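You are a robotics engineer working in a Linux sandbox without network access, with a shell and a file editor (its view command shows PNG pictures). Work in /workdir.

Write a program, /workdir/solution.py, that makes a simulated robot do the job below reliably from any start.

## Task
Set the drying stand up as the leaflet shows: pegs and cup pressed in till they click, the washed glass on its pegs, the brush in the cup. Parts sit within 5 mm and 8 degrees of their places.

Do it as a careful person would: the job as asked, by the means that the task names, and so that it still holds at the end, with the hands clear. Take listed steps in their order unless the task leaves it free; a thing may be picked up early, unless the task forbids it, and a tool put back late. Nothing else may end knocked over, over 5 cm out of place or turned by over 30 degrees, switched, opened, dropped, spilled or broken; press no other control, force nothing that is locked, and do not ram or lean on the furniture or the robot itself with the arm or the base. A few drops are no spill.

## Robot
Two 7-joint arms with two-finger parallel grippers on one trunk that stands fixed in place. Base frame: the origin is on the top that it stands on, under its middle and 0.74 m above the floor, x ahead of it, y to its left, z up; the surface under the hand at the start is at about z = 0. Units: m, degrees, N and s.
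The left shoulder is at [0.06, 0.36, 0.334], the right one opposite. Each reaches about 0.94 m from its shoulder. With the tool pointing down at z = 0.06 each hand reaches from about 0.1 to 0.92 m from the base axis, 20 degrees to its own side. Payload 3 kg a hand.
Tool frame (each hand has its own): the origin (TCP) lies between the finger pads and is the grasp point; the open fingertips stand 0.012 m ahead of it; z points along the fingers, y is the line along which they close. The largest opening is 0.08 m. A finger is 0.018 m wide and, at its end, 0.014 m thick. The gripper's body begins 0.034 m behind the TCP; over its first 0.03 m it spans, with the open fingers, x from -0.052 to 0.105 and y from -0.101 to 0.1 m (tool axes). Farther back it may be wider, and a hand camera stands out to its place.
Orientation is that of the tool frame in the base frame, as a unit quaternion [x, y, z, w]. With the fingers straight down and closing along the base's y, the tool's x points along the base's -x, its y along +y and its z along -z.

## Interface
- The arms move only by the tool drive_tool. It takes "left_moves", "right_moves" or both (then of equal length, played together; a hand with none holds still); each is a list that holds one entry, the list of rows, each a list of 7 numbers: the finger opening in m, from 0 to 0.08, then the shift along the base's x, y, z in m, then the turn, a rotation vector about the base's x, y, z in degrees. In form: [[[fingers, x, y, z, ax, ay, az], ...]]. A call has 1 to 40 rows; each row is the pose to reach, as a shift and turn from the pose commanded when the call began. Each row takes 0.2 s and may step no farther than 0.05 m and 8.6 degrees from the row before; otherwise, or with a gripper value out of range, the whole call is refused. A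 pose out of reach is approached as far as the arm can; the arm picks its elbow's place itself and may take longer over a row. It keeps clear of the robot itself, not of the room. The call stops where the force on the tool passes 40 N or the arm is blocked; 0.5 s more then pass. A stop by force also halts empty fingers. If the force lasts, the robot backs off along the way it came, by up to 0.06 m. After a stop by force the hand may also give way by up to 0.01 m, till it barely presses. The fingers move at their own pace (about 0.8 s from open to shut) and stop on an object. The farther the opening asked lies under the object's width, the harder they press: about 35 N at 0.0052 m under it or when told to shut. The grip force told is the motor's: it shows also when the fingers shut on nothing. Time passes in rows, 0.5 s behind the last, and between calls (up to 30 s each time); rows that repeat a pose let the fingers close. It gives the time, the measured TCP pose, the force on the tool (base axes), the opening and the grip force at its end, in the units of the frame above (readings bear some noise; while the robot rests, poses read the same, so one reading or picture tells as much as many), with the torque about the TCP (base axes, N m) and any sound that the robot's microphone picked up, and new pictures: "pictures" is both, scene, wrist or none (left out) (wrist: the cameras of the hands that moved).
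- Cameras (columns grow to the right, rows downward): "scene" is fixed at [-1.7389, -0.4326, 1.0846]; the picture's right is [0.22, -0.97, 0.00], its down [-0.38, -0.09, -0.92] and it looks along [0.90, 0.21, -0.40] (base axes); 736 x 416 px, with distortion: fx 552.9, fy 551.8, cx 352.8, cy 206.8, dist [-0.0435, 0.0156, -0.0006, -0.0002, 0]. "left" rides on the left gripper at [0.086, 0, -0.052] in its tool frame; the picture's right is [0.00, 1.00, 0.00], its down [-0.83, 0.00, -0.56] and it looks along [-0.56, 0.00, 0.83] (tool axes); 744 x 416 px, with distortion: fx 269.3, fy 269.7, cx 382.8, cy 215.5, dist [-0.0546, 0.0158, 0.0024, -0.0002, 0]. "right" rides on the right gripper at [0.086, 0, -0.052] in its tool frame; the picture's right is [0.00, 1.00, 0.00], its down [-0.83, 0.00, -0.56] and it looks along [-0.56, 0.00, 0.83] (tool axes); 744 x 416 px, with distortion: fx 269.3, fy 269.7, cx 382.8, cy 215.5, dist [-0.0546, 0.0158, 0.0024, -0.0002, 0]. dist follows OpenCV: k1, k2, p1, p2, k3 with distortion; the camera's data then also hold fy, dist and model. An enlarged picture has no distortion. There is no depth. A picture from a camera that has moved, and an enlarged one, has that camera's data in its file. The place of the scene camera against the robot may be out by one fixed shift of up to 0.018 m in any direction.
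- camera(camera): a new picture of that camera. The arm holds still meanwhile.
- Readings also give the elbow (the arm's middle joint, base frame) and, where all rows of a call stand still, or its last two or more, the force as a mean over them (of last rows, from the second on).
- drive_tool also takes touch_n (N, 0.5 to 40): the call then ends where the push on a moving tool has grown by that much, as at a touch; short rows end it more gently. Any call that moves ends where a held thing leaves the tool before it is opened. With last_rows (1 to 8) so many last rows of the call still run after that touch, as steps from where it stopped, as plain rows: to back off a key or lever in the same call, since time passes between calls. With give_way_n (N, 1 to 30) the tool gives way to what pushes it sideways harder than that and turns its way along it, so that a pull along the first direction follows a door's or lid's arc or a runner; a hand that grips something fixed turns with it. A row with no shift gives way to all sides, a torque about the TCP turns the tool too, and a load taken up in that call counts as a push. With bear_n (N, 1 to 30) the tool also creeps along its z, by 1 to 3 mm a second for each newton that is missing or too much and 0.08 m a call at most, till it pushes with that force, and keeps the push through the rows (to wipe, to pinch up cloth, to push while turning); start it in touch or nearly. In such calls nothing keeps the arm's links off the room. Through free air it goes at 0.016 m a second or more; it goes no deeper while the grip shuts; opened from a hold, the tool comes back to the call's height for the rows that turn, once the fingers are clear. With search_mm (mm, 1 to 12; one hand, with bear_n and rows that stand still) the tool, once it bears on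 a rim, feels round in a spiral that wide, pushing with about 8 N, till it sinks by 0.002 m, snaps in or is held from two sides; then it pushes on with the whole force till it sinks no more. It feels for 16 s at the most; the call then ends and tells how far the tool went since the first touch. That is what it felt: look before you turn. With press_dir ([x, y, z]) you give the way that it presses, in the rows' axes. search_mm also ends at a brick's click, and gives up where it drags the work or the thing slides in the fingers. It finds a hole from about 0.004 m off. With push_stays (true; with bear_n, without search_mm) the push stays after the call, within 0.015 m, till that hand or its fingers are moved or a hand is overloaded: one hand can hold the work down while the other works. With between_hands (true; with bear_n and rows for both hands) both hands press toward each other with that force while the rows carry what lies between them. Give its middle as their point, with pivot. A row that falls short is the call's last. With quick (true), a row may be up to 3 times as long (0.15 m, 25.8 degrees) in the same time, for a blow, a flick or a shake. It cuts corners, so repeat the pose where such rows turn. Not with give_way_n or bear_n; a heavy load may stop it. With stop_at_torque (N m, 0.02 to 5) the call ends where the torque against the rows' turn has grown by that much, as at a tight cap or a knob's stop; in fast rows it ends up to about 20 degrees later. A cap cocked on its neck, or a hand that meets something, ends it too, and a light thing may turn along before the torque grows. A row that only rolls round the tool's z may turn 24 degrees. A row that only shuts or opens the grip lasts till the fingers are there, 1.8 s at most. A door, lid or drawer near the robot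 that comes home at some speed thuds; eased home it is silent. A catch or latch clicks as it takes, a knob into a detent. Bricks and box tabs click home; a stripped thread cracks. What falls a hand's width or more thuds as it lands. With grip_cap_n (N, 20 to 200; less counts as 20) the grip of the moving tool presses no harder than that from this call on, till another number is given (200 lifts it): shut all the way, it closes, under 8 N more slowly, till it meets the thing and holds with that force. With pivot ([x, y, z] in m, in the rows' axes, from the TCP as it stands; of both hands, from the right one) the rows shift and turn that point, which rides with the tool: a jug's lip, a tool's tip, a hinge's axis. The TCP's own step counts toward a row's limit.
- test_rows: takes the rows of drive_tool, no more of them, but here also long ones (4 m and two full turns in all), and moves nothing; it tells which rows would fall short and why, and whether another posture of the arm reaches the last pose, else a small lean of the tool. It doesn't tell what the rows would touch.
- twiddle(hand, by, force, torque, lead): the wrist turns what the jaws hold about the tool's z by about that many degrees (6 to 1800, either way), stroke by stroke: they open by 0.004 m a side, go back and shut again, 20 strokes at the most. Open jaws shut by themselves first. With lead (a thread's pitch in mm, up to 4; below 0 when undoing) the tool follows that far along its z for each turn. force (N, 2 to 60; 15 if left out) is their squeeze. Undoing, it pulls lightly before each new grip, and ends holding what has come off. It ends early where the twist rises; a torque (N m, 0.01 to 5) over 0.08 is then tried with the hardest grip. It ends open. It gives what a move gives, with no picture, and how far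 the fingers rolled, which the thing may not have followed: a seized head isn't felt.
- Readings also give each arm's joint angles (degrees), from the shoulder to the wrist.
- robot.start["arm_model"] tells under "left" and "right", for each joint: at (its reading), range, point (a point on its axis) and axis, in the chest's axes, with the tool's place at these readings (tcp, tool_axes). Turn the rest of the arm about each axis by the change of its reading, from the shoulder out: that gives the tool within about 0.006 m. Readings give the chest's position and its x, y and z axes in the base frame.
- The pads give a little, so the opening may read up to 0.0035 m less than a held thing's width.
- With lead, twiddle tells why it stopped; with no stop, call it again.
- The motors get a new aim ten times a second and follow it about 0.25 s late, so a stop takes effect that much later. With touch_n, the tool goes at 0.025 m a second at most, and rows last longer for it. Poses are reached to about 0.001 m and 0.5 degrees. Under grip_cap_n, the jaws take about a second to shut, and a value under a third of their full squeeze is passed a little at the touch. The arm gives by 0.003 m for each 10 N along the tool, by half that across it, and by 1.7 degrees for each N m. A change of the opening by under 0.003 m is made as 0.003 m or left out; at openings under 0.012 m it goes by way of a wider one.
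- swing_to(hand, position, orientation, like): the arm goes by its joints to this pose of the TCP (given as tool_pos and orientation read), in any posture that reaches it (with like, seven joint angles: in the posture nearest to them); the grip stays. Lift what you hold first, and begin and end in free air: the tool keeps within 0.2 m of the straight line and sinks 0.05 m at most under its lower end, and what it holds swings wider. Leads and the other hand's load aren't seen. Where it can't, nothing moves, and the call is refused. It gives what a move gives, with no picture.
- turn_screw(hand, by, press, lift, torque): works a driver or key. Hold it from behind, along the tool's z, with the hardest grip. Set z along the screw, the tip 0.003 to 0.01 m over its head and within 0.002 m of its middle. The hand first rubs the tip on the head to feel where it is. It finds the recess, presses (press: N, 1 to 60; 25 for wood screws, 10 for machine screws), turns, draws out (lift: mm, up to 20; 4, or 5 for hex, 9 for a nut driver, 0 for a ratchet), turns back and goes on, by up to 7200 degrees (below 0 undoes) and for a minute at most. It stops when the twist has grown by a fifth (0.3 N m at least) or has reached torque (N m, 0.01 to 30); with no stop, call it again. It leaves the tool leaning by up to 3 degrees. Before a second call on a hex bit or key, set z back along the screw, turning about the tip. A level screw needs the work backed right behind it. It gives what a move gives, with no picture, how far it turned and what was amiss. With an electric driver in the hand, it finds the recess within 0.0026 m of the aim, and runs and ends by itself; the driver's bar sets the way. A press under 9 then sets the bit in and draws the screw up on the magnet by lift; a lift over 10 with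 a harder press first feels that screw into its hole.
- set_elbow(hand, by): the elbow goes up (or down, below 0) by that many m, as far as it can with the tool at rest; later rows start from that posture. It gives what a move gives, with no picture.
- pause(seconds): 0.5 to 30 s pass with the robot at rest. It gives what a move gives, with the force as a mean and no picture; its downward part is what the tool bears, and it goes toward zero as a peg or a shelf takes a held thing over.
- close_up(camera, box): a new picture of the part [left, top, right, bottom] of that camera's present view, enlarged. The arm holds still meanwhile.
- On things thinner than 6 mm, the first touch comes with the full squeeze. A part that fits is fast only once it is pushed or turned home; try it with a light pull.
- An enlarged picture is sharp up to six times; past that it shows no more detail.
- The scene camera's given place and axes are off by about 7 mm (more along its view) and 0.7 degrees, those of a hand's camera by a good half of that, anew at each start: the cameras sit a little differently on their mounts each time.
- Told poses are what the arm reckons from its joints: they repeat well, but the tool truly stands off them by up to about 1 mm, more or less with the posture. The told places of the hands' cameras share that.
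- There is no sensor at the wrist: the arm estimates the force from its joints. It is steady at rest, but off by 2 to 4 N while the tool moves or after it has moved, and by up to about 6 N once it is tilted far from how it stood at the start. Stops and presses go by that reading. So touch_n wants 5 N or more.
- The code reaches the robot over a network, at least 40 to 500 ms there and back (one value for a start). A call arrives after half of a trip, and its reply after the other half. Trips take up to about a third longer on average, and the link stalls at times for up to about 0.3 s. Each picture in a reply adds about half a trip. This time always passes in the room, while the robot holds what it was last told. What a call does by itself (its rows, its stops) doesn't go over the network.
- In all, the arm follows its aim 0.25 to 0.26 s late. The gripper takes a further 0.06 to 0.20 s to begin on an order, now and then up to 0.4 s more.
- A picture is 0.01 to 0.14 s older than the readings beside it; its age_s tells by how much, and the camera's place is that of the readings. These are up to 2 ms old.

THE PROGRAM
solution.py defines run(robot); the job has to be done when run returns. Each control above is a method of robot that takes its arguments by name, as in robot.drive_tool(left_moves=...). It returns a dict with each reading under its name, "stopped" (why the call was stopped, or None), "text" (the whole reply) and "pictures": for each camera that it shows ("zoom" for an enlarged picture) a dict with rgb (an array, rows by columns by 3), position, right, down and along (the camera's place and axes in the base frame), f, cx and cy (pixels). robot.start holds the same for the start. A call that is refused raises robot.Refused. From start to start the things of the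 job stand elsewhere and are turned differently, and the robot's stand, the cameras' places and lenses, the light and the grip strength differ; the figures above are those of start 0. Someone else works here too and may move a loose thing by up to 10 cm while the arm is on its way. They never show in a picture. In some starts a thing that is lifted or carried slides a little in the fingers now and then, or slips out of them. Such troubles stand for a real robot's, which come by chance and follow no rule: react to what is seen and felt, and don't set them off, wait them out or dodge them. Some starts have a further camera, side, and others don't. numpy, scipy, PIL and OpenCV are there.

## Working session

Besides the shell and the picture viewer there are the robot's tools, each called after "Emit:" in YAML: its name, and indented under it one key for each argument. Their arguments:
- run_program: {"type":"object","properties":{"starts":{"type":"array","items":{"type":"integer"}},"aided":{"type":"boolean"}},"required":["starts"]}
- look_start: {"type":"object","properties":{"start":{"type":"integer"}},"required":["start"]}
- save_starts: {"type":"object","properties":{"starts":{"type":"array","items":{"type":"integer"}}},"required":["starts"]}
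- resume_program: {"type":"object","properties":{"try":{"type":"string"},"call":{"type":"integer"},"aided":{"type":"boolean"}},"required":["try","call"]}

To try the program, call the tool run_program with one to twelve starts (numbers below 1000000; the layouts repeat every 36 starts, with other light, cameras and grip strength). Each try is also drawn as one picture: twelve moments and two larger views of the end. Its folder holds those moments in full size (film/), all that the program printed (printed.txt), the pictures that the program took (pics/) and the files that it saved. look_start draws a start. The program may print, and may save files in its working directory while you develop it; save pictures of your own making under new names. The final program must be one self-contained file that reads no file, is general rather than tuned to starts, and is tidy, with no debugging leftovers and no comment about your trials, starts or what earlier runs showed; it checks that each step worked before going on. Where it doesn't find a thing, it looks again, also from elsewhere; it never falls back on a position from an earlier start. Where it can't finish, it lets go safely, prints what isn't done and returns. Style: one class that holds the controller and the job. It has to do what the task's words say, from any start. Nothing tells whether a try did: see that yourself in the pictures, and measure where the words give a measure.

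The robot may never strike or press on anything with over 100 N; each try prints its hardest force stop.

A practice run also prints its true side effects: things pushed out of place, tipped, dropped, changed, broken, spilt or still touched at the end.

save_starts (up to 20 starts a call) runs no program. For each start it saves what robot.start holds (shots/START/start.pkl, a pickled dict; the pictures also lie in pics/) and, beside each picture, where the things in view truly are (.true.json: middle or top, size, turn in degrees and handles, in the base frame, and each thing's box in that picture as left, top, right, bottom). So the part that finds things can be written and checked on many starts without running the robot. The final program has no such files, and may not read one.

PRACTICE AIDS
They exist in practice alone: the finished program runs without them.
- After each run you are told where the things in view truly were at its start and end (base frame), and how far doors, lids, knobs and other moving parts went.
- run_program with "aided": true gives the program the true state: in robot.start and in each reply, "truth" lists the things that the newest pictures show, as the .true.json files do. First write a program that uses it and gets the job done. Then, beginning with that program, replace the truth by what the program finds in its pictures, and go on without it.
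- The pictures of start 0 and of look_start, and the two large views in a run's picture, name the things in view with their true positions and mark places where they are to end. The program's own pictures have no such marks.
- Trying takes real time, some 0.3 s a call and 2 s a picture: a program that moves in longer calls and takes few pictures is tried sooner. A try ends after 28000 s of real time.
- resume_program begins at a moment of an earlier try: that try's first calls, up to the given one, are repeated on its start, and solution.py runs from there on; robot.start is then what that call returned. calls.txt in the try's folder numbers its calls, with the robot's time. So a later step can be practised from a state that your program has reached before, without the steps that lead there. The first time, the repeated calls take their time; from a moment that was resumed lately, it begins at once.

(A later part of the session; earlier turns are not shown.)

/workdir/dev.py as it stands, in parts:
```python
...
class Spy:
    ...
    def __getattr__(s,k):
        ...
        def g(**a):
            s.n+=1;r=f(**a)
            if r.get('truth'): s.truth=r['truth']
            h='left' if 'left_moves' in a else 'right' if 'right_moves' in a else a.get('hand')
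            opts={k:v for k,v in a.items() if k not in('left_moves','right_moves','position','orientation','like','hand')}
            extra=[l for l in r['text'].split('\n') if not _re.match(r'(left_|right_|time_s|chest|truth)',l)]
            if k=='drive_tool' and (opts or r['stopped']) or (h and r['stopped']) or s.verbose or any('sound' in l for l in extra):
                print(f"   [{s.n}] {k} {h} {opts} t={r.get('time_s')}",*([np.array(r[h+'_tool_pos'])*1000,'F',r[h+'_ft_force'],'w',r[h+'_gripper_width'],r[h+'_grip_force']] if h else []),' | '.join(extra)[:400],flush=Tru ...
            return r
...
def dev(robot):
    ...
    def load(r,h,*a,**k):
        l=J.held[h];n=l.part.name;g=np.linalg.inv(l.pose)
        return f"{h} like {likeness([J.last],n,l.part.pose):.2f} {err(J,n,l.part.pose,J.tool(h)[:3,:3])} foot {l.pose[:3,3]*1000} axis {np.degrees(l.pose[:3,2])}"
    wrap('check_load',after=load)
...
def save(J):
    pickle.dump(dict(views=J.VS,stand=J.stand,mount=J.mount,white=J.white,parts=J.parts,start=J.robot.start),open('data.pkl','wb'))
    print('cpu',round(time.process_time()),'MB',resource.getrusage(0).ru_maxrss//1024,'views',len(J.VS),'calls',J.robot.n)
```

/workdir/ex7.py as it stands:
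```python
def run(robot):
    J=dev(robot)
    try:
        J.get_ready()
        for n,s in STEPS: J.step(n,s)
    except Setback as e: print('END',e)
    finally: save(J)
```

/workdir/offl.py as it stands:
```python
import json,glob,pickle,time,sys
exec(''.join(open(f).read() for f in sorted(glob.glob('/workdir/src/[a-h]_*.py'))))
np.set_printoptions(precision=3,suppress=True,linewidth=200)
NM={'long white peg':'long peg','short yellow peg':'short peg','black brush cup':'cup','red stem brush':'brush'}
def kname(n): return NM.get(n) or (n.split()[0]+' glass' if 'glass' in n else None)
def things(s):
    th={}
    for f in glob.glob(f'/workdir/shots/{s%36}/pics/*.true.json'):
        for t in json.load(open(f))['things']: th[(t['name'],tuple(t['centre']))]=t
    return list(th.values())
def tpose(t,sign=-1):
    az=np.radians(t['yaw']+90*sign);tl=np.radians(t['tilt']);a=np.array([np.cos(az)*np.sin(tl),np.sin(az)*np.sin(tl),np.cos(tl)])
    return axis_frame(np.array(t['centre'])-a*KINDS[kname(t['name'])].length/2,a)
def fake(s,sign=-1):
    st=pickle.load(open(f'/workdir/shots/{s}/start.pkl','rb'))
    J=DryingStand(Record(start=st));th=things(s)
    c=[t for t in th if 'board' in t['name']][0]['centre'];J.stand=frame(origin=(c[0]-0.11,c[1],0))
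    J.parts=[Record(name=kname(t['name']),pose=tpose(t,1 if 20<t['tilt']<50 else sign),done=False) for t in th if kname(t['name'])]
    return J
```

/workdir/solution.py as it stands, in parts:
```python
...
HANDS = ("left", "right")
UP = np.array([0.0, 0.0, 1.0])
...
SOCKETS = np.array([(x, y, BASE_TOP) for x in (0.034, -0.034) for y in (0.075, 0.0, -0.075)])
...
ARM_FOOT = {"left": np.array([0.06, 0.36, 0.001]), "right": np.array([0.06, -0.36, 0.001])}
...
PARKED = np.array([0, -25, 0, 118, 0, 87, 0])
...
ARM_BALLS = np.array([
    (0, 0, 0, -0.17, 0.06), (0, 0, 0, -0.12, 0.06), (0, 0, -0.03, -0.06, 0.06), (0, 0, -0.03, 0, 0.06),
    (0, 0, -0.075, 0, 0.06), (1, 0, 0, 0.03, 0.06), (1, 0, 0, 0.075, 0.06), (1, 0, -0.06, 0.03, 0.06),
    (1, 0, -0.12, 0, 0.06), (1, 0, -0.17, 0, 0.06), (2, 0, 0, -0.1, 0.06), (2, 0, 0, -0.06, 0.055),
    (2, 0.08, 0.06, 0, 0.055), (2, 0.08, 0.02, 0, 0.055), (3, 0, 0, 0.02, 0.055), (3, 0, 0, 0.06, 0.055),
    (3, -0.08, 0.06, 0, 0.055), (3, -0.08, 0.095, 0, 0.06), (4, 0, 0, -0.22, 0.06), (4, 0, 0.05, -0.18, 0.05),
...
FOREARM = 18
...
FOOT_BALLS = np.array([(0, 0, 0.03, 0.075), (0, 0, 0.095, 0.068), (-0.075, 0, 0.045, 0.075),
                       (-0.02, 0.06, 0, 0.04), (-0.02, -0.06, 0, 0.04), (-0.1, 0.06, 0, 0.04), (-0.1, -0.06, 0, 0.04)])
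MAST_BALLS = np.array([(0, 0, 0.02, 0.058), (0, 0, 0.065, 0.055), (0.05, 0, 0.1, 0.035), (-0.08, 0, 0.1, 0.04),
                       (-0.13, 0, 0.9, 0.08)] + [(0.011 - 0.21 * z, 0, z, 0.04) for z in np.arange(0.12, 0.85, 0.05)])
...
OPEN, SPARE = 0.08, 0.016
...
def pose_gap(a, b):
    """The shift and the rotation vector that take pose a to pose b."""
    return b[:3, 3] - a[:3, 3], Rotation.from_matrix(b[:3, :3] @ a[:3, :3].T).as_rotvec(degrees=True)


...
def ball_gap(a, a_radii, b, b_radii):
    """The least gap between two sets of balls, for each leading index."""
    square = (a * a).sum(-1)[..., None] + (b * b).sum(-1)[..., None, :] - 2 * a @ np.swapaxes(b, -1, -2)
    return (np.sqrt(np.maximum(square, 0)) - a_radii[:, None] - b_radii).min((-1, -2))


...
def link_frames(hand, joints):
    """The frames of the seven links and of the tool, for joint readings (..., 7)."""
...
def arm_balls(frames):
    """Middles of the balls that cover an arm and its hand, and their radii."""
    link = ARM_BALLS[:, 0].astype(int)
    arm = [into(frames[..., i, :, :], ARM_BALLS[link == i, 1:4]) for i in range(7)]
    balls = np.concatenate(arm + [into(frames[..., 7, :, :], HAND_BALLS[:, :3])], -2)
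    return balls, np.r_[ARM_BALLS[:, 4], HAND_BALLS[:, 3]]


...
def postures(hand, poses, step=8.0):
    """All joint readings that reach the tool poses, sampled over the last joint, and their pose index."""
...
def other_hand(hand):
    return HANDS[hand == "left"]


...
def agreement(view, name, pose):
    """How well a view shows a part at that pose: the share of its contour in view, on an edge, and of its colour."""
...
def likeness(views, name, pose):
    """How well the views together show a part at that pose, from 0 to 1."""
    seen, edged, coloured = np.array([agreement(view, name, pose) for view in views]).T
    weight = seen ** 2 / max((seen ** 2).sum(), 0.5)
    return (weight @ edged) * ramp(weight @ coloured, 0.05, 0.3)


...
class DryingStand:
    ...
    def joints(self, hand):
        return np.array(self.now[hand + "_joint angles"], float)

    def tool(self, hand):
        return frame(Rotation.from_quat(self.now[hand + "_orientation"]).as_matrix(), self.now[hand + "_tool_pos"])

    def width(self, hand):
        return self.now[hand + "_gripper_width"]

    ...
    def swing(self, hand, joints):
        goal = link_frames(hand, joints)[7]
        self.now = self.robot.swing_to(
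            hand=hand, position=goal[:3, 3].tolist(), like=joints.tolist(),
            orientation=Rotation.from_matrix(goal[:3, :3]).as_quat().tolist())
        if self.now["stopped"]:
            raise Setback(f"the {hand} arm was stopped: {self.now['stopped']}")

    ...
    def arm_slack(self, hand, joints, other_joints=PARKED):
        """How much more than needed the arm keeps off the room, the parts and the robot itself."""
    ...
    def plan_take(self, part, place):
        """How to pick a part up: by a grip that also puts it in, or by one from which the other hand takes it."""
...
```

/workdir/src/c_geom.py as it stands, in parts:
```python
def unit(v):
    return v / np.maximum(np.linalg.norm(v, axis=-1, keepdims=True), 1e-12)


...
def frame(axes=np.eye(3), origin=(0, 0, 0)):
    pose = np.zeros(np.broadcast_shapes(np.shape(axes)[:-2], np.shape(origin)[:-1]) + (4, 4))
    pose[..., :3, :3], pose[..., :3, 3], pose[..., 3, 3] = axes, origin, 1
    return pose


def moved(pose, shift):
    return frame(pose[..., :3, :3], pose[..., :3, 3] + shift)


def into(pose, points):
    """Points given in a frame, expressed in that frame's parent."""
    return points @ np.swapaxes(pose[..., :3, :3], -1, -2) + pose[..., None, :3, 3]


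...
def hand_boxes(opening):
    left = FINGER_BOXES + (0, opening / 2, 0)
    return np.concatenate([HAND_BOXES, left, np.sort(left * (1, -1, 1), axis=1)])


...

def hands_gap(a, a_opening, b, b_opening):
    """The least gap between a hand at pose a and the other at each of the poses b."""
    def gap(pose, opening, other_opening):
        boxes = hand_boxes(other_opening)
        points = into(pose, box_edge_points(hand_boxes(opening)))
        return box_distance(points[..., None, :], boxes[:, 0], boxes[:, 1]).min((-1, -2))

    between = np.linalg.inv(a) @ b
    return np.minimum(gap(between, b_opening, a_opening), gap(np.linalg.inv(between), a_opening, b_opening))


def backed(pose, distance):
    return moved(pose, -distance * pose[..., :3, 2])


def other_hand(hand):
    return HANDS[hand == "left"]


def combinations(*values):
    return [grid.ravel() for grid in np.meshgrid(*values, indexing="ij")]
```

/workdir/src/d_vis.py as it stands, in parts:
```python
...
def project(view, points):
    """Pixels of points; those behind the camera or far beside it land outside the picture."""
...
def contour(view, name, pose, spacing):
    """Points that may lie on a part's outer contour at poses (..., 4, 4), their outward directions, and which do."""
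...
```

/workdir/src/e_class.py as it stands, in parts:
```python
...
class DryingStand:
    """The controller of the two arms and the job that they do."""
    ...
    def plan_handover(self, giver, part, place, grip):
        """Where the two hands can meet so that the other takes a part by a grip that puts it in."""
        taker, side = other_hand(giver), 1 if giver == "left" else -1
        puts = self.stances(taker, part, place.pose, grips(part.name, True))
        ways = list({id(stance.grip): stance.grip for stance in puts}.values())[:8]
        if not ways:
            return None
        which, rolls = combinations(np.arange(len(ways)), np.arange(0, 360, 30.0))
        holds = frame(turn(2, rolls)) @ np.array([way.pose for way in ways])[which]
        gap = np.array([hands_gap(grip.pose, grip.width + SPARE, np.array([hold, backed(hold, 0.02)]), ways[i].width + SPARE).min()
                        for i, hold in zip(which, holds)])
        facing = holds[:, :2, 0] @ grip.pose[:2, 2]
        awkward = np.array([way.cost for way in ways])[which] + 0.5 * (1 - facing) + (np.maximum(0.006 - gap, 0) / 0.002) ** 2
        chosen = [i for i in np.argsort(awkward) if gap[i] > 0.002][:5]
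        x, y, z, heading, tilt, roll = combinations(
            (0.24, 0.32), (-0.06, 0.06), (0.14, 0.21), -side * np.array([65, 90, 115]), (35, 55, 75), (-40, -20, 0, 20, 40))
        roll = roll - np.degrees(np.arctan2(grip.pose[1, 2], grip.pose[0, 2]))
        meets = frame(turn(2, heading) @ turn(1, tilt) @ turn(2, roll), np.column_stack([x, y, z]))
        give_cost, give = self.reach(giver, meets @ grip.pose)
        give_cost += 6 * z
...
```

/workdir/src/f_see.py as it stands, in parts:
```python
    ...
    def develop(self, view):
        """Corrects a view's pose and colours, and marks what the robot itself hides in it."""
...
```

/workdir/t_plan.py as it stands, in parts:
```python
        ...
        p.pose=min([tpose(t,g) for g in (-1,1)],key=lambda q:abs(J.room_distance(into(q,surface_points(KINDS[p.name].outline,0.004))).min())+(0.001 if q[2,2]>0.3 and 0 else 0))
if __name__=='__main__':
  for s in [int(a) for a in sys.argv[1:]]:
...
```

```bash
cd /workdir; cat > viz.py <<'E'
from offl import *
from PIL import Image
def load(run):
    D=pickle.load(open(glob.glob(f'/workdir/runs/{run}*/data.pkl')[0],'rb'))
    J=DryingStand(Record(start=D['start']));J.stand,J.mount,J.white,J.parts=D['stand'],D['mount'],D['white'],D['parts']
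    return J,D['views']
def dv(J,v):
    if hasattr(v,'png'): v.rgb=cv2.imdecode(v.png,1)
    v.free=np.ones(v.rgb.shape[:2],np.uint8);return J.develop(v)
def draw(V,items,sc=1,crop=None,size=None):
    im=cv2.resize(V.rgb,None,fx=sc,fy=sc,interpolation=cv2.INTER_CUBIC);allp=[]
    for name,pose,col in items:
        if pose is None: continue
        p,o,ok=contour(V,name,pose,0.002)
        px=(project(V,p[ok])+0.5)*sc-0.5;allp.append(px)
        for q in px: cv2.circle(im,tuple(np.int32(np.clip(q,-9999,9999)*16)),12,col,-1,cv2.LINE_AA,4)
    if crop:
        a=np.concatenate(allp);c=(a.min(0)+a.max(0))/2;r=max(np.ptp(a,axis=0))/2*crop+4
        im=cv2.warpAffine(im,np.array([[1,0,r-c[0]],[0,1,r-c[1]]])*size/2/r,(size,size),flags=cv2.INTER_AREA if size<2*r else cv2.INTER_LINEAR)
    return im
def sheet(ims,cols,out):
    h=max(i.shape[0] for i in ims);w=max(i.shape[1] for i in ims);W=np.zeros((h*((len(ims)+cols-1)//cols),w*cols,3),np.uint8)
    for k,i in enumerate(ims): W[k//cols*h:k//cols*h+i.shape[0],k%cols*w:k%cols*w+i.shape[1]]=i
    Image.fromarray(W).save(out)
if __name__=='__main__':
    J,VS=load(sys.argv[1]);ims=[]
    for c in sys.argv[2:]:
        i=[k for k,v in enumerate(VS) if v.call==int(c)][0];v=dv(J,VS[i])
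        parts=VS[i+1].parts if i+1<len(VS) else [(p.name,p.pose,p.done) for p in J.parts]
        im=draw(v,[(n,p,(255,0,255)) for n,p,d in parts])
        im=cv2.resize(im,(int(im.shape[1]*300/im.shape[0]),300),interpolation=cv2.INTER_AREA) if len(sys.argv)>6 else im
        cv2.putText(im,f'{c} {v.caller}',(5,18),0,0.6,(255,255,0),2);ims.append(im)
    sheet(ims,3 if len(ims)>4 else 2 if len(ims)>1 else 1,'tmp/v.png')
E
python3 viz.py 011 39 40 46 50 52 69 99 104 105
```

```text
(no output)
```

View /workdir/tmp/v.png

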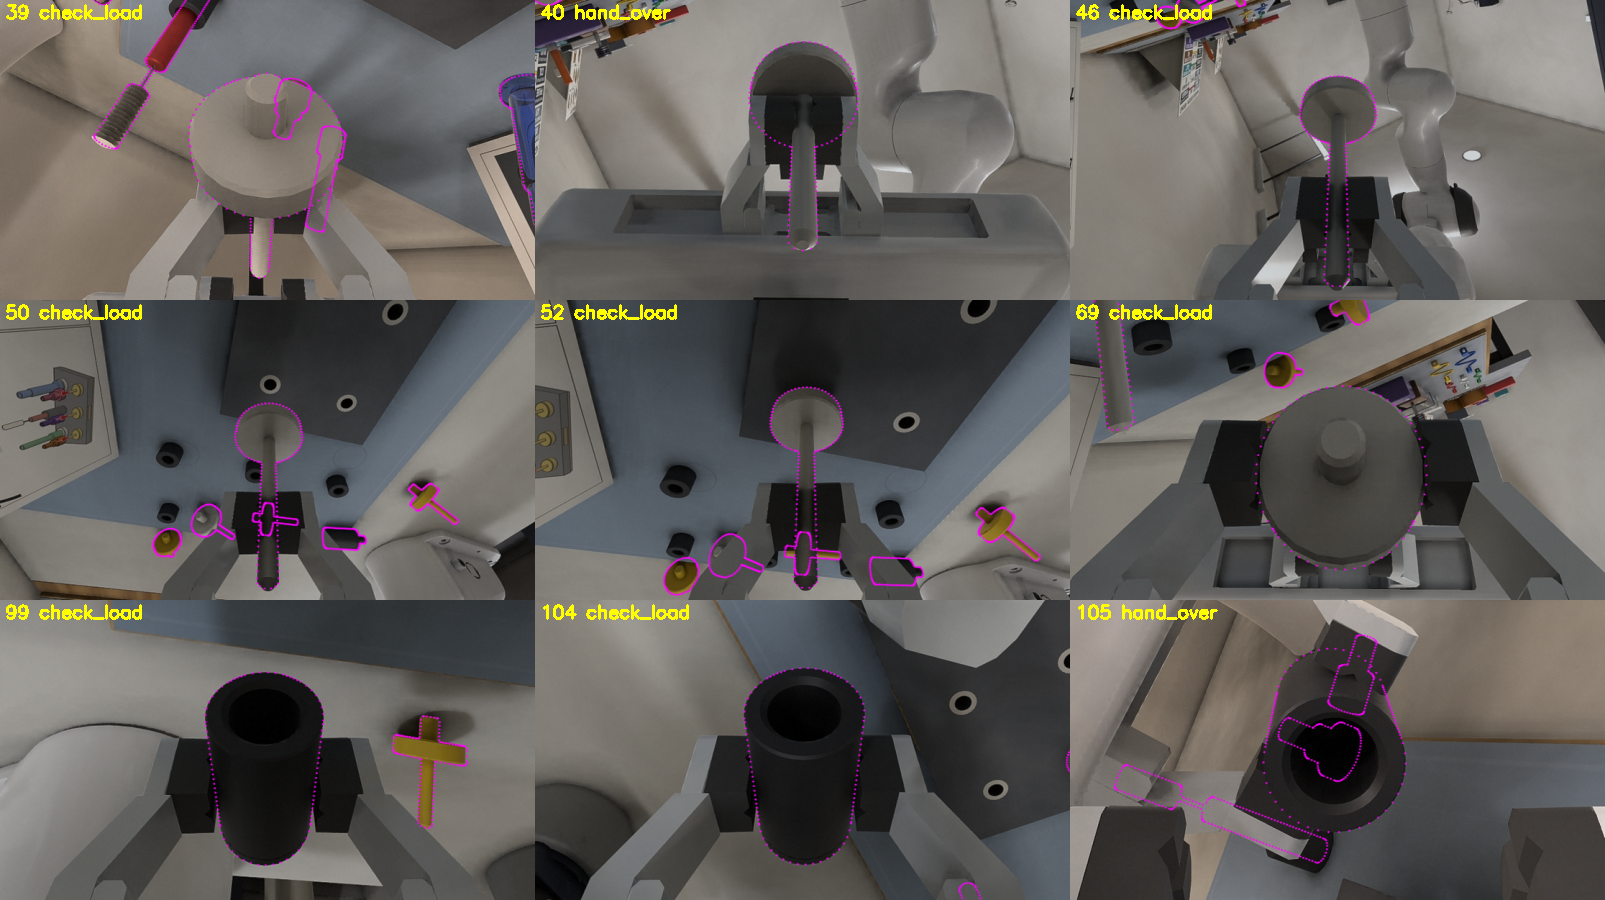

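```bash
cd /workdir; python3 - <<'E'
s=open('src/c_geom.py').read()
a=s.index('def hands_gap');b=s.index('def backed')
s=s[:a]+'''def hands_gap(a, a_opening, b, b_opening):
    """The least gap between a hand at poses a and the other at poses b, along the axes that can part their boxes."""
    between = np.linalg.inv(a) @ b
    theirs = np.swapaxes(between[..., :3, :3], -1, -2)
    ours = np.broadcast_to(np.eye(3), theirs.shape)
    axes = np.concatenate([ours, theirs] + [unit(np.cross(axis, theirs)) for axis in np.eye(3)], -2)
    spans = []
    for pose, opening in ((frame(), a_opening), (between, b_opening)):
        boxes = hand_boxes(opening)
        middles = axes @ np.swapaxes(into(pose, boxes.mean(1)), -1, -2)
        spans += [middles, np.abs(axes @ pose[..., :3, :3]) @ np.ptp(boxes, axis=1).T / 2]
    gaps = np.abs(spans[0][..., None] - spans[2][..., None, :]) - spans[1][..., None] - spans[3][..., None, :]
    return gaps.max(-3).min((-1, -2))


def passing_gap(give, hold, width):
    """The least gap between the hands while one comes to the poses hold and shuts, and the other opens and leaves."""
    steps = (0, 0.01, 0.025, 0.05)
    return np.min([hands_gap(give.pose, give.width, moved(hold, step * UP), width + SPARE) for step in steps]
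                  + [hands_gap(backed(give.pose, step), give.width + SPARE, hold, width) for step in steps]
                  + [hands_gap(give.pose, give.width, hold, width)], 0)


'''+s[b:]
open('src/c_geom.py','w').write(s)
s=open('src/e_class.py').read()
a=s.index('        gap = np.array([hands_gap(grip.pose');b=s.index('        facing =')
s=s[:a]+'''        gap = np.concatenate([passing_gap(grip, holds[which == i], way.width) for i, way in enumerate(ways)])
'''+s[b:]
open('src/e_class.py','w').write(s)
s=open('dev.py').read()
s=s.replace("r'(left_|right_|time_s|chest|truth)'","r'(left|right|time_s|chest|truth|head pan)'").replace("if k=='drive_tool' and (opts or r['stopped'])","if k=='drive_tool' and ('bear_n' in opts or 'rest' in opts or opts.get('touch_n')==5 or 'grip_cap_n' in opts or r['stopped'])").replace("'sound' in l","'heard' in l")
s=s.replace('''f"{h} like {likeness([J.last],n,l.part.pose):.2f} {err''','''f"{h} edged {agreement(J.last,n,l.part.pose)[1]:.2f} {err''')
open('dev.py','w').write(s)
E
cat src/[a-h]_*.py dev.py ex7.py > solution.py; python3 -c "import solution"
```

```text
(no output)
```

Emit:
run_program:
  starts: [1,2]
  aided: true

```text
start 1: the program crashed; ended at 311 s after 164 calls; force stops 0; side effects: none; picture: runs/012_start1/film.png
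truly, at the start (base frame, m): green glass downstem middle [0.447, -0.293, 0.057], turned 121.0 degrees; blue glass mouth tube middle [0.495, -0.128, 0.054], turned -96.0 degrees; orange glass bowl middle [0.383, -0.252, 0.035], turned 100.0 degrees; purple glass reducer middle [0.161, -0.219, 0.012], turned 92.0 degrees; pink glass bowl middle [0.217, -0.195, 0.034], turned 91.0 degrees; red stem brush middle [0.275, -0.188, 0.075], turned -90.0 degrees; long white peg middle [0.447, 0.233, 0.024], turned 106.0 degrees; long white peg middle [0.402, 0.31, 0.024], turned -145.0 degrees; short yellow peg middle [0.332, 0.262, 0.03], turned -86.0 degrees; short yellow peg middle [0.149, 0.186, 0.024], turned 87.0 degrees; short yellow peg middle [0.468, 0.391, 0.019], turned -169.0 degrees; black brush cup middle [0.219, 0.291, 0.024], turned 100.0 degrees; drying stand leaflet middle [0.622, 0.002, 0.144], turned -90.0 degrees; blue work board middle [0.465, 0.002, 0.021], turned -90.0 degrees; slate drying base middle [0.355, 0.002, 0.021], turned -90.0 degrees
truly, at the end (base frame, m): green glass downstem middle [0.447, -0.293, 0.057], turned 121.0 degrees; blue glass mouth tube middle [0.495, -0.128, 0.054], turned -96.0 degrees; orange glass bowl middle [0.383, -0.252, 0.035], turned 100.0 degrees; purple glass reducer middle [0.161, -0.219, 0.012], turned 92.0 degrees; pink glass bowl middle [0.217, -0.195, 0.034], turned 91.0 degrees; red stem brush middle [0.275, -0.188, 0.075], turned -90.0 degrees; long white peg middle [0.389, 0.077, 0.066], turned 16.0 degrees; long white peg middle [0.389, -0.073, 0.066], turned 146.0 degrees; short yellow peg middle [0.321, 0.077, 0.048], turned 150.0 degrees; short yellow peg middle [0.149, 0.186, 0.024], turned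 87.0 degrees; short yellow peg middle [0.468, 0.391, 0.019], turned -169.0 degrees; black brush cup middle [0.389, 0.002, 0.048], turned 30.0 degrees; drying stand leaflet middle [0.622, 0.002, 0.144], turned -90.0 degrees; blue work board middle [0.465, 0.002, 0.021], turned -90.0 degrees; slate drying base middle [0.355, 0.002, 0.021], turned -90.0 degrees
left [321.4  77.   18. ]
[152]   check_load left edged 0.95 err [-1.4  0.3  0.5] tilt 0.3/1 foot [-0.8  0.3 44.8] axis [  0.5   0.  -57.3]
[154]   check_load left edged 0.97 err [-0.3 -0.2  0.7] tilt 0.3/0 foot [ 0.4  0.5 44.5] axis [ -0.2   0.1 -57.3]
   [156] drive_tool left {'bear_n': 30, 'search_mm': 4, 'press_dir': [0, 0, -1]} t=295.7 [320.7  76.4  62.2] F [-1.4, 1.3, 1.6] w 0.0061 42.9 the left tool went since the first touch: [-0.0007, -0.0003, -0.0121] | heard: snap | stopped in row 4 (left hand): it sank and bears again, or is held from two sides; the commanded pose is now the measured one
[159]   put like 0.98 fit-place [-0.4 -0.5 -0.6] place err [ 0.4  0.  -0.9] tilt 0.0/0
[159] step ===== short peg 4 cpu 37
[159] take right final=True w=0.007 h=0.044 lean=-45 cost=3.4 open=0.023 at [169.9 185.    2.2]
cpu 40 MB 249 views 43 calls 164
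Traceback (most recent call last):
  File "solution.py", line 1330, in run
    for n,s in STEPS: J.step(n,s)
                      ~~~~~~^^^^^
  File "solution.py", line 1305, in g
    try: r=f(*a,**k)
           ~^^^^^^^^
  File "solution.py", line 1255, in step
    self.take(part, stance)
    ~~~~~~~~~^^^^^^^^^^^^^^
  File "solution.py", line 1305, in g
    try: r=f(*a,**k)
           ~^^^^^^^^
  File "solution.py", line 1187, in take
    self.go(hand, stance.over)
    ~~~~~~~^^^^^^^^^^^^^^^^^^^
  File "solution.py", line 713, in go
    self.travel(hand, joints)
    ~~~~~~~~~~~^^^^^^^^^^^^^^
  File "solution.py", line 702, in travel
    self.swing(hand, corner)
    ~~~~~~~~~~^^^^^^^^^^^^^^
  File "solution.py", line 689, in swing
    self.now = self.robot.swing_to(
               ~~~~~~~~~~~~~~~~~~~^
  File "solution.py", line 1277, in g
    s.n+=1;r=f(**a)
             ~^^^^^
Refused: it found no way there; nothing moved

start 2: the program crashed; ended at 375 s after 214 calls; force stops 0; side effects: none; picture: runs/012_start2/film.png
truly, at the start (base frame, m): green glass downstem middle [0.25, -0.237, 0.057], turned -1.0 degrees; blue glass mouth tube middle [0.358, -0.222, 0.054], turned -30.0 degrees; orange glass bowl middle [0.515, -0.35, 0.035], turned -115.0 degrees; purple glass reducer middle [0.45, -0.388, 0.012], turned -2.0 degrees; pink glass bowl middle [0.224, -0.31, 0.034], turned -17.0 degrees; red stem brush middle [0.275, -0.188, 0.075], turned -90.0 degrees; long white peg middle [0.453, 0.166, 0.024], turned 23.0 degrees; long white peg middle [0.484, 0.046, 0.026], turned 65.0 degrees; short yellow peg middle [0.344, 0.377, 0.014], turned -81.0 degrees; short yellow peg middle [0.253, 0.361, 0.03], turned -118.0 degrees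; short yellow peg middle [0.206, 0.273, 0.019], turned 93.0 degrees; black brush cup middle [0.411, 0.394, 0.013], turned -102.0 degrees; drying stand leaflet middle [0.622, 0.002, 0.144], turned -90.0 degrees; blue work board middle [0.465, 0.002, 0.021], turned -90.0 degrees; slate drying base middle [0.355, 0.002, 0.021], turned -90.0 degrees
truly, at the end (base frame, m): green glass downstem middle [0.25, -0.237, 0.057], turned -1.0 degrees; blue glass mouth tube middle [0.358, -0.222, 0.054], turned -30.0 degrees; orange glass bowl middle [0.515, -0.35, 0.035], turned -115.0 degrees; purple glass reducer middle [0.45, -0.388, 0.012], turned -2.0 degrees; pink glass bowl middle [0.224, -0.31, 0.034], turned -17.0 degrees; red stem brush middle [0.275, -0.188, 0.075], turned -90.0 degrees; long white peg middle [0.389, -0.074, 0.066], turned 93.0 degrees; long white peg middle [0.389, 0.077, 0.066], turned 15.0 degrees; short yellow peg middle [0.344, 0.377, 0.014], turned -81.0 degrees; short yellow peg middle [0.321, 0.076, 0.048], turned -135.0 degrees; short yellow peg middle [0.321, 0.001, 0.048], turned 90.0 degrees; black brush cup middle [0.389, 0.001, 0.049], turned -136.0 degrees; slate drying base middle [0.355, 0.001, 0.021], turned -90.0 degrees; blue work board middle [0.465, 0.002, 0.021], turned -90.0 degrees; drying stand leaflet middle [0.622, 0.002, 0.144], turned -90.0 degrees
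ut left [320.8   1.7  18. ]
[204]   check_load left edged 0.97 err [-1.2 -0.7  1.6] tilt 0.1/0 foot [12.3 -1.1 50.1] axis [-14.6  -0.  -55.4]
[206]   check_load left edged 0.95 err [-0.1 -0.6  1.1] tilt 0.2/0 foot [12.5 -1.  50.1] axis [-14.7  -0.2 -55.4]
   [208] drive_tool left {'bear_n': 30, 'search_mm': 4, 'press_dir': [0, 0, -1]} t=366.3 [321.    0.5  69. ] F [-0.1, 2.1, 2.5] w 0.0061 42.6 the left tool went since the first touch: [-0.0002, 0.0, -0.0093] | heard: snap | stopped in row 4 (left hand): it sank and bears again, or is held from two sides; the commanded pose is now the measured one
[211]   put like 0.97 fit-place [-0.9 -0.5 -0.5] place err [-0.2  0.7 -0.9] tilt 0.0/0
[211] step ===== short peg 5 cpu 45
[211] take left final=False w=0.038 h=0.015 lean=-120 cost=6.4 open=0.054 at [371.7 380.3  25.7]
cpu 48 MB 243 views 63 calls 214
Traceback (most recent call last):
  File "solution.py", line 1330, in run
    for n,s in STEPS: J.step(n,s)
                      ~~~~~~^^^^^
  File "solution.py", line 1305, in g
    try: r=f(*a,**k)
           ~^^^^^^^^
  File "solution.py", line 1255, in step
    self.take(part, stance)
    ~~~~~~~~~^^^^^^^^^^^^^^
  File "solution.py", line 1305, in g
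    try: r=f(*a,**k)
           ~^^^^^^^^
  File "solution.py", line 1187, in take
    self.go(hand, stance.over)
    ~~~~~~~^^^^^^^^^^^^^^^^^^^
  File "solution.py", line 713, in go
    self.travel(hand, joints)
    ~~~~~~~~~~~^^^^^^^^^^^^^^
  File "solution.py", line 702, in travel
    self.swing(hand, corner)
    ~~~~~~~~~~^^^^^^^^^^^^^^
  File "solution.py", line 689, in swing
    self.now = self.robot.swing_to(
               ~~~~~~~~~~~~~~~~~~~^
  File "solution.py", line 1277, in g
    s.n+=1;r=f(**a)
             ~^^^^^
Refused: it found no way there; nothing moved
```

```bash
cd /workdir; for r in runs/012*; do tail -7 $r/calls.txt | cut -c1-300; ls $r; done; grep -h -v "^   \[" runs/012_start2/printed.txt | cut -c1-170 | head -70
```

```text
157 297.1 s drive_tool
158 298.9 s drive_tool
159 299.3 s close_up
160 303.8 s drive_tool
161 305.3 s swing_to
162 308.3 s swing_to
163 310.2 s swing_to
calls.txt
data.pkl
film
film.png
pics
printed.txt
solution.py
207 362.2 s drive_tool
208 366.3 s drive_tool
209 367.4 s drive_tool
210 369.1 s drive_tool
211 369.2 s close_up
212 372.6 s drive_tool
213 374.3 s swing_to
calls.txt
data.pkl
film
film.png
pics
printed.txt
solution.py
[53] step ===== long peg 0 cpu 13
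[53] take left final=False w=0.038 h=0.018 lean=-90 cost=3.0 open=0.054 at [441.8  65.5  31.8]
[56] close_on left like 0.86 err [-0.5 -0.2 -0. ] tilt 97.2/98
[61]   check_load left edged 0.73 err [ 0.6 -0.3 -0.3] tilt 97.1/98 foot [18.2 -0.3  2.2] axis [-57.3   0.4  -0.2]
[61] hand_over 
[65]   check_load left edged 0.75 err [ 0.3 -1.6  0. ] tilt 74.6/76 foot [18.9 -0.9  2.3] axis [-57.3   0.6  -0.5]
[66] close_on right like 0.89 err [-0.3  1.1  1.4] tilt 75.5/76
[72]   check_load right edged 0.90 err [-1.4  1.   1.3] tilt 75.2/75 foot [ 0.2  0.5 75.4] axis [ -0.3   0.1 -57.3]
[72] put right [389.3  76.3  18. ]
[76]   check_load right edged 0.87 err [1.5 0.5 1. ] tilt 0.9/1 foot [ 0.5 -0.  74. ] axis [  0.5   0.  -57.3]
[78]   check_load right edged 0.94 err [1.6 0.4 1. ] tilt 0.3/1 foot [ 1.   0.4 74. ] axis [  0.5  -0.  -57.3]
[83]   put like 0.92 fit-place [-0.3 -0.   0.4] place err [ 0.3 -1.7 -1. ] tilt 0.0/1
[83] step ===== long peg 2 cpu 19
[83] take left final=False w=0.01 h=0.018 lean=90 cost=5.1 open=0.026 at [436.2 209.9  32.3]
[87] close_on left like 0.81 err [-1.5  1.3 -1.4] tilt 102.0/102
[92]   check_load left edged 0.81 err [ 0.1 -1.7  0.1] tilt 101.3/102 foot [  2.2 -19.   18.8] axis [-0.4 57.3 -1. ]
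[92] hand_over 
[98]   check_load left edged 0.76 err [-0.9 -0.9  0.2] tilt 75.4/76 foot [  1.8 -18.8  18.4] axis [-0.1 57.3 -0.9]
[99] close_on right like 0.00 err [-0.5  1.4  0.7] tilt 75.8/76
[105]   check_load right edged 0.83 err [-1.3  0.2  1.6] tilt 76.5/76 foot [17.3  0.3 72.6] axis [-14.2   0.2 -55.5]
[105] put right [388.3 -73.7  18. ]
[109]   check_load right edged 0.90 err [-0.1  1.1  0.2] tilt 0.8/1 foot [18.4  0.2 71. ] axis [-14.8   0.1 -55.3]
[111]   check_load right edged 0.88 err [-0.2  1.4  0.6] tilt 0.5/0 foot [17.9 -0.2 70.9] axis [-14.3   0.2 -55.5]
[116]   put like 0.92 fit-place [-0.2 -0.1  0.1] place err [-0.7 -0.7 -1. ] tilt 0.0/0
[116] step ===== cup 1 cpu 27
[116] take left final=False w=0.027 h=0.034 lean=-105 cost=7.4 open=0.035 at [442.3 388.8  10.4]
[121] close_on left like 0.86 err [-1.5  1.2 -1.7] tilt 88.9/90
[126]   check_load left edged 0.97 err [-1.3 -1.   1.7] tilt 89.1/90 foot [34.8 -0.8 -4.7] axis [-55.3  -0.   15.1]
[126] hand_over 
[130]   check_load left edged 0.93 err [-1.2 -0.6  1.8] tilt 35.4/36 foot [35.5 -1.3 -4.5] axis [-55.2  -0.   15.4]
[131] close_on right like 0.58 err [ 0.  -1.4  1.1] tilt 35.7/36
[137]   check_load right edged 0.92 err [ 0.7 -0.9 -0. ] tilt 35.7/36 foot [-12.   -0.4  55.8] axis [ 14.4   0.2 -55.5]
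[137] put right [388.8   1.3  18. ]
[140]   check_load right edged 0.83 err [ 0.1 -0.4 -0.1] tilt 0.2/0 foot [-11.8   0.   56. ] axis [ 14.5   0.3 -55.4]
[142]   check_load right edged 0.81 err [-0.6 -0.4  1.2] tilt 1.7/0 foot [-11.7  -0.1  57. ] axis [ 12.9   0.4 -55.8]
[147]   put like 0.64 fit-place [-0.  -1.2 -0.1] place err [-0.2  0.3 -1.5] tilt 0.0/0
[147] step ===== short peg 3 cpu 32
[147] take right final=False w=0.038 h=0.017 lean=-105 cost=3.7 open=0.054 at [280.5 347.9  27.7]
[151] close_on right like 0.95 err [-0.1 -0.1 -1.5] tilt 89.8/90
[156]   check_load right edged 0.97 err [0.2 0.3 0. ] tilt 90.5/90 foot [17.1 -0.1 -3.5] axis [-55.1   0.   15.5]
[156] hand_over 
[161]   check_load right edged 0.96 err [-1.   0.4  0.6] tilt 34.2/35 foot [17.2  0.4 -2.6] axis [-55.4  -0.   14.6]
[162] close_on left like 0.78 err [-0.4 -0.5  0.1] tilt 34.1/35
[168]   check_load left edged 0.93 err [-0.1 -0.8  0.6] tilt 35.1/35 foot [-12.   -0.4  43.5] axis [ 15.9   0.1 -55. ]
[168] put left [321.3  76.7  18. ]
[171]   check_load left edged 0.98 err [ 0.1 -0.3  0.8] tilt 0.5/0 foot [-11.4  -0.6  43.2] axis [ 16.4   0.  -54.9]
[173]   check_load left edged 0.98 err [ 0.4 -0.2 -0.2] tilt 0.6/1 foot [-11.7  -0.6  43.2] axis [ 16.6  -0.  -54.9]
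[178]   put like 0.98 fit-place [-1.  -0.8 -0.1] place err [ 0.3  0.7 -0.9] tilt 0.0/1
[178] step ===== short peg 4 cpu 40
[178] take right final=False w=0.038 h=0.019 lean=-60 cost=4.5 open=0.054 at [178.1 272.6  18.2]
[183] close_on right like 0.88 err [-0.  -0.5 -0.7] tilt 90.2/90
[188]   check_load right edged 0.94 err [ 0.5 -0.2  0.1] tilt 90.1/90 foot [15.6  0.3 12.2] axis [-49.5  -0.1 -28.8]
[188] hand_over 
[193]   check_load right edged 0.94 err [ 0.2 -1.   0.7] tilt 54.6/55 foot [15.6  0.3 12.1] axis [-49.3  -0.1 -29.2]
[194] close_on left like 0.96 err [-0.6 -1.  -0.2] tilt 54.8/55
[200]   check_load left edged 0.96 err [-0.6 -0.7  1.1] tilt 55.0/55 foot [12.2 -0.8 49.8] axis [-14.6  -0.  -55.4]
[200] put left [320.8   1.7  18. ]
[204]   check_load left edged 0.97 err [-1.2 -0.7  1.6] tilt 0.1/0 foot [12.3 -1.1 50.1] axis [-14.6  -0.  -55.4]
[206]   check_load left edged 0.95 err [-0.1 -0.6  1.1] tilt 0.2/0 foot [12.5 -1.  50.1] axis [-14.7  -0.2 -55.4]
[211]   put like 0.97 fit-place [-0.9 -0.5 -0.5] place err [-0.2  0.7 -0.9] tilt 0.0/0
[211] step ===== short peg 5 cpu 45
[211] take left final=False w=0.038 h=0.015 lean=-120 cost=6.4 open=0.054 at [371.7 380.3  25.7]
cpu 48 MB 243 views 63 calls 214
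Traceback (most recent call last):
  File "solution.py", line 1330, in run
    for n,s in STEPS: J.step(n,s)
```

```bash
cd /workdir; cat >> dev.py <<'E'
def restore(robot,path):
    D=pickle.load(open(path,'rb'));robot.start['pictures']=D['start']['pictures'];now=robot.start
    robot.start=D['start'];J=dev(robot);J.now=now;robot.start=now
    J.stand,J.mount,J.white,J.parts=D['stand'],D['mount'],D['white'],D['parts']
    for p in J.parts:
        if p.done: J.filled[int(np.linalg.norm(into(J.stand,SOCKETS)-p.pose[:3,3],axis=1).argmin())]=p
    for h in HANDS: J.opening[h]=round(J.width(h),3)
    return J
def terms(self,hand,joints,other_joints):
    other = other_hand(hand)
    balls, radii = arm_balls(link_frames(hand, joints));links = len(ARM_BALLS);arm = balls[:, 8:links]
    other_balls, other_radii = arm_balls(link_frames(other, other_joints))
    fixed = np.concatenate([MAST_BALLS] + [FOOT_BALLS + np.r_[ARM_FOOT[h], 0] for h in HANDS])
    return 1000*np.array([ball_gap(balls[:, 8:], radii[8:], fixed[:, :3], fixed[:, 3]),
            ball_gap(arm, radii[8:links], other_balls, other_radii),
            ball_gap(balls[:, links:], radii[links:], other_balls[:links], other_radii[:links]),
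            ball_gap(balls[:, FOREARM + 2:], radii[FOREARM + 2:], balls[:, :10], radii[:10]),
            ball_gap(balls[:, links:], radii[links:], balls[:, 14:FOREARM + 3], radii[14:FOREARM + 3])]).T
E
cat > ex8.py <<'E'
def run(robot):
    s=1 if robot.start['time_s']<330 else 2
    J=restore(robot,f'/workdir/runs/012_start{s}/data.pkl')
    place=J.place('short peg',3+s)
    st,part=min([(st,p) for p in J.parts if p.name=='short peg' and not p.done if (st:=J.plan_take(p,place))],key=lambda o:o[0].cost)
    h=st.hand;print(h,J.joints(h),J.joints(other_hand(h)))
    route=J.route(h,J.joints(h),st.over)
    for q in route+[st.joints]:
        g=link_frames(h,q)[7];print(q,g[:3,3]*1000,terms(J,h,q[None],J.joints(other_hand(h))))
        sh,sp=pose_gap(J.tool(h),g)
        print(robot.test_rows(**{h+'_moves':[[[0.02,*sh,*sp]]]})['text'])
E
cat src/[a-h]_*.py dev.py ex8.py > solution.py
```

```text
(no output)
```

Emit:
resume_program:
  try: "012_start1"
  call: 163
  aided: true

```text
start 1: the program ran to its end; ended at 314 s after 2 calls; force stops 0; side effects: none; picture: runs/013_start1/film.png
truly, at the start (base frame, m): green glass downstem middle [0.447, -0.293, 0.057], turned 121.0 degrees; blue glass mouth tube middle [0.495, -0.128, 0.054], turned -96.0 degrees; orange glass bowl middle [0.383, -0.252, 0.035], turned 100.0 degrees; purple glass reducer middle [0.161, -0.219, 0.012], turned 92.0 degrees; pink glass bowl middle [0.217, -0.195, 0.034], turned 91.0 degrees; red stem brush middle [0.275, -0.188, 0.075], turned -90.0 degrees; long white peg middle [0.447, 0.233, 0.024], turned 106.0 degrees; long white peg middle [0.402, 0.31, 0.024], turned -145.0 degrees; short yellow peg middle [0.332, 0.262, 0.03], turned -86.0 degrees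; short yellow peg middle [0.149, 0.186, 0.024], turned 87.0 degrees; short yellow peg middle [0.468, 0.391, 0.019], turned -169.0 degrees; black brush cup middle [0.219, 0.291, 0.024], turned 100.0 degrees; drying stand leaflet middle [0.622, 0.002, 0.144], turned -90.0 degrees; blue work board middle [0.465, 0.002, 0.021], turned -90.0 degrees; slate drying base middle [0.355, 0.002, 0.021], turned -90.0 degrees
truly, at the end (base frame, m): green glass downstem middle [0.447, -0.293, 0.057], turned 121.0 degrees; blue glass mouth tube middle [0.495, -0.128, 0.054], turned -96.0 degrees; orange glass bowl middle [0.383, -0.252, 0.035], turned 100.0 degrees; purple glass reducer middle [0.161, -0.219, 0.012], turned 92.0 degrees; pink glass bowl middle [0.217, -0.195, 0.034], turned 91.0 degrees; red stem brush middle [0.275, -0.188, 0.075], turned -90.0 degrees; long white peg middle [0.389, 0.077, 0.066], turned 16.0 degrees; long white peg middle [0.389, -0.073, 0.066], turned 146.0 degrees; short yellow peg middle [0.321, 0.077, 0.048], turned 150.0 degrees; short yellow peg middle [0.149, 0.186, 0.024], turned 87.0 degrees; short yellow peg middle [0.468, 0.391, 0.019], turned -169.0 degrees; black brush cup middle [0.389, 0.002, 0.048], turned 30.0 degrees; drying stand leaflet middle [0.622, 0.002, 0.144], turned -90.0 degrees; blue work board middle [0.465, 0.002, 0.021], turned -90.0 degrees; slate drying base middle [0.355, 0.002, 0.021], turned -90.0 degrees
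right [ 20.1   0.7  20.5 124.8 -18.4  52.3 -26.7] [ -0.6 -25.    0.5 118.    0.1  87.1   0. ]
[ 53.   26.1  28.  131.9 -36.1  17.3 -54.1] [104.6 188.8  89.3] [[ 24.3  34.7  29.2 200.1 163.2]]
right hand would fall short: row 1 (row 1: the arm would meet the robot's body; short by 0.007 m and 1.0 degrees; no clear posture reaches the last pose from here; it does with the tool turned by [15.0, -4.0, -1.0] degrees about the base axes)
[ 55.6  33.8  20.1 128.6 -42.3  12.1 -53. ] [141.  186.4  35.5] [[ 45.5  61.8  58.8 202.6 162.4]]
every row is in reach
```

Emit:
resume_program:
  try: "012_start2"
  call: 213
  aided: true

```text
start 2: the program ran to its end; ended at 378 s after 2 calls; force stops 0; side effects: none; picture: runs/014_start2/film.png
truly, at the start (base frame, m): green glass downstem middle [0.25, -0.237, 0.057], turned -1.0 degrees; blue glass mouth tube middle [0.358, -0.222, 0.054], turned -30.0 degrees; orange glass bowl middle [0.515, -0.35, 0.035], turned -115.0 degrees; purple glass reducer middle [0.45, -0.388, 0.012], turned -2.0 degrees; pink glass bowl middle [0.224, -0.31, 0.034], turned -17.0 degrees; red stem brush middle [0.275, -0.188, 0.075], turned -90.0 degrees; long white peg middle [0.453, 0.166, 0.024], turned 23.0 degrees; long white peg middle [0.484, 0.046, 0.026], turned 65.0 degrees; short yellow peg middle [0.344, 0.377, 0.014], turned -81.0 degrees; short yellow peg middle [0.253, 0.361, 0.03], turned -118.0 degrees; short yellow peg middle [0.206, 0.273, 0.019], turned 93.0 degrees; black brush cup middle [0.411, 0.394, 0.013], turned -102.0 degrees; drying stand leaflet middle [0.622, 0.002, 0.144], turned -90.0 degrees; blue work board middle [0.465, 0.002, 0.021], turned -90.0 degrees; slate drying base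 middle [0.355, 0.002, 0.021], turned -90.0 degrees
truly, at the end (base frame, m): green glass downstem middle [0.25, -0.237, 0.057], turned -1.0 degrees; blue glass mouth tube middle [0.358, -0.222, 0.054], turned -30.0 degrees; orange glass bowl middle [0.515, -0.35, 0.035], turned -115.0 degrees; purple glass reducer middle [0.45, -0.388, 0.012], turned -2.0 degrees; pink glass bowl middle [0.224, -0.31, 0.034], turned -17.0 degrees; red stem brush middle [0.275, -0.188, 0.075], turned -90.0 degrees; long white peg middle [0.389, -0.074, 0.066], turned 93.0 degrees; long white peg middle [0.389, 0.077, 0.066], turned 15.0 degrees; short yellow peg middle [0.344, 0.377, 0.014], turned -81.0 degrees; short yellow peg middle [0.321, 0.076, 0.048], turned -135.0 degrees; short yellow peg middle [0.321, 0.001, 0.048], turned 90.0 degrees; black brush cup middle [0.389, 0.001, 0.049], turned -136.0 degrees; slate drying base middle [0.355, 0.001, 0.021], turned -90.0 degrees; blue work board middle [0.465, 0.002, 0.021], turned -90.0 degrees; drying stand leaflet middle [0.622, 0.002, 0.144], turned -90.0 degrees
left [  12.2   -6.3   37.8  137.7   17.6   58.6 -141.1] [  0.4 -25.1  -0.3 118.1   0.   86.8   0.1]
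[-113.1   23.6   90.9  167.8  -44.    27.5 -155.4] [356.  379.2  89.3] [[176.3 578.1 593.2  59.4 173.1]]
every row is in reach
[ -74.8   26.8   48.1  161.8  -64.2   17.7 -141. ] [356.  379.2  24.3] [[169.3 585.6 611.6 115.2 165.6]]
every row is in reach
```

```bash
cd /workdir; cat > ex8.py <<'E'
def run(robot):
    J=restore(robot,f'/workdir/runs/012_start2/data.pkl')
    h='left';q0=J.joints(h)
    q=np.array([-113.1,23.6,90.9,167.8,-44.,27.5,-155.4]);g=link_frames(h,q)[7]
    qs,_=postures(h,g[None]);qs=qs[np.abs(qs[:,1])<60];qs=qs[np.argsort(qs[:,6])]
    for c in [q]+[c for c in qs if J.arm_slack(h,c[None])[0]>0][::2]:
        try:
            J.swing(h,c);print('ok ',c,J.joints(h),terms(J,h,np.linspace(q0,c,30),PARKED).min(0));J.swing(h,q0)
        except robot.Refused as e: print('no ',c,terms(J,h,np.linspace(q0,c,30),PARKED).min(0))
    for t in np.arange(0.2,1.01,0.1):
        c=q0+(q-q0)*t
        try: J.swing(h,c);print('ok ',t,c,J.joints(h))
        except robot.Refused as e: print('no ',t,c)
E
cat src/[a-h]_*.py dev.py ex8.py > solution.py
```

```text
(no output)
```

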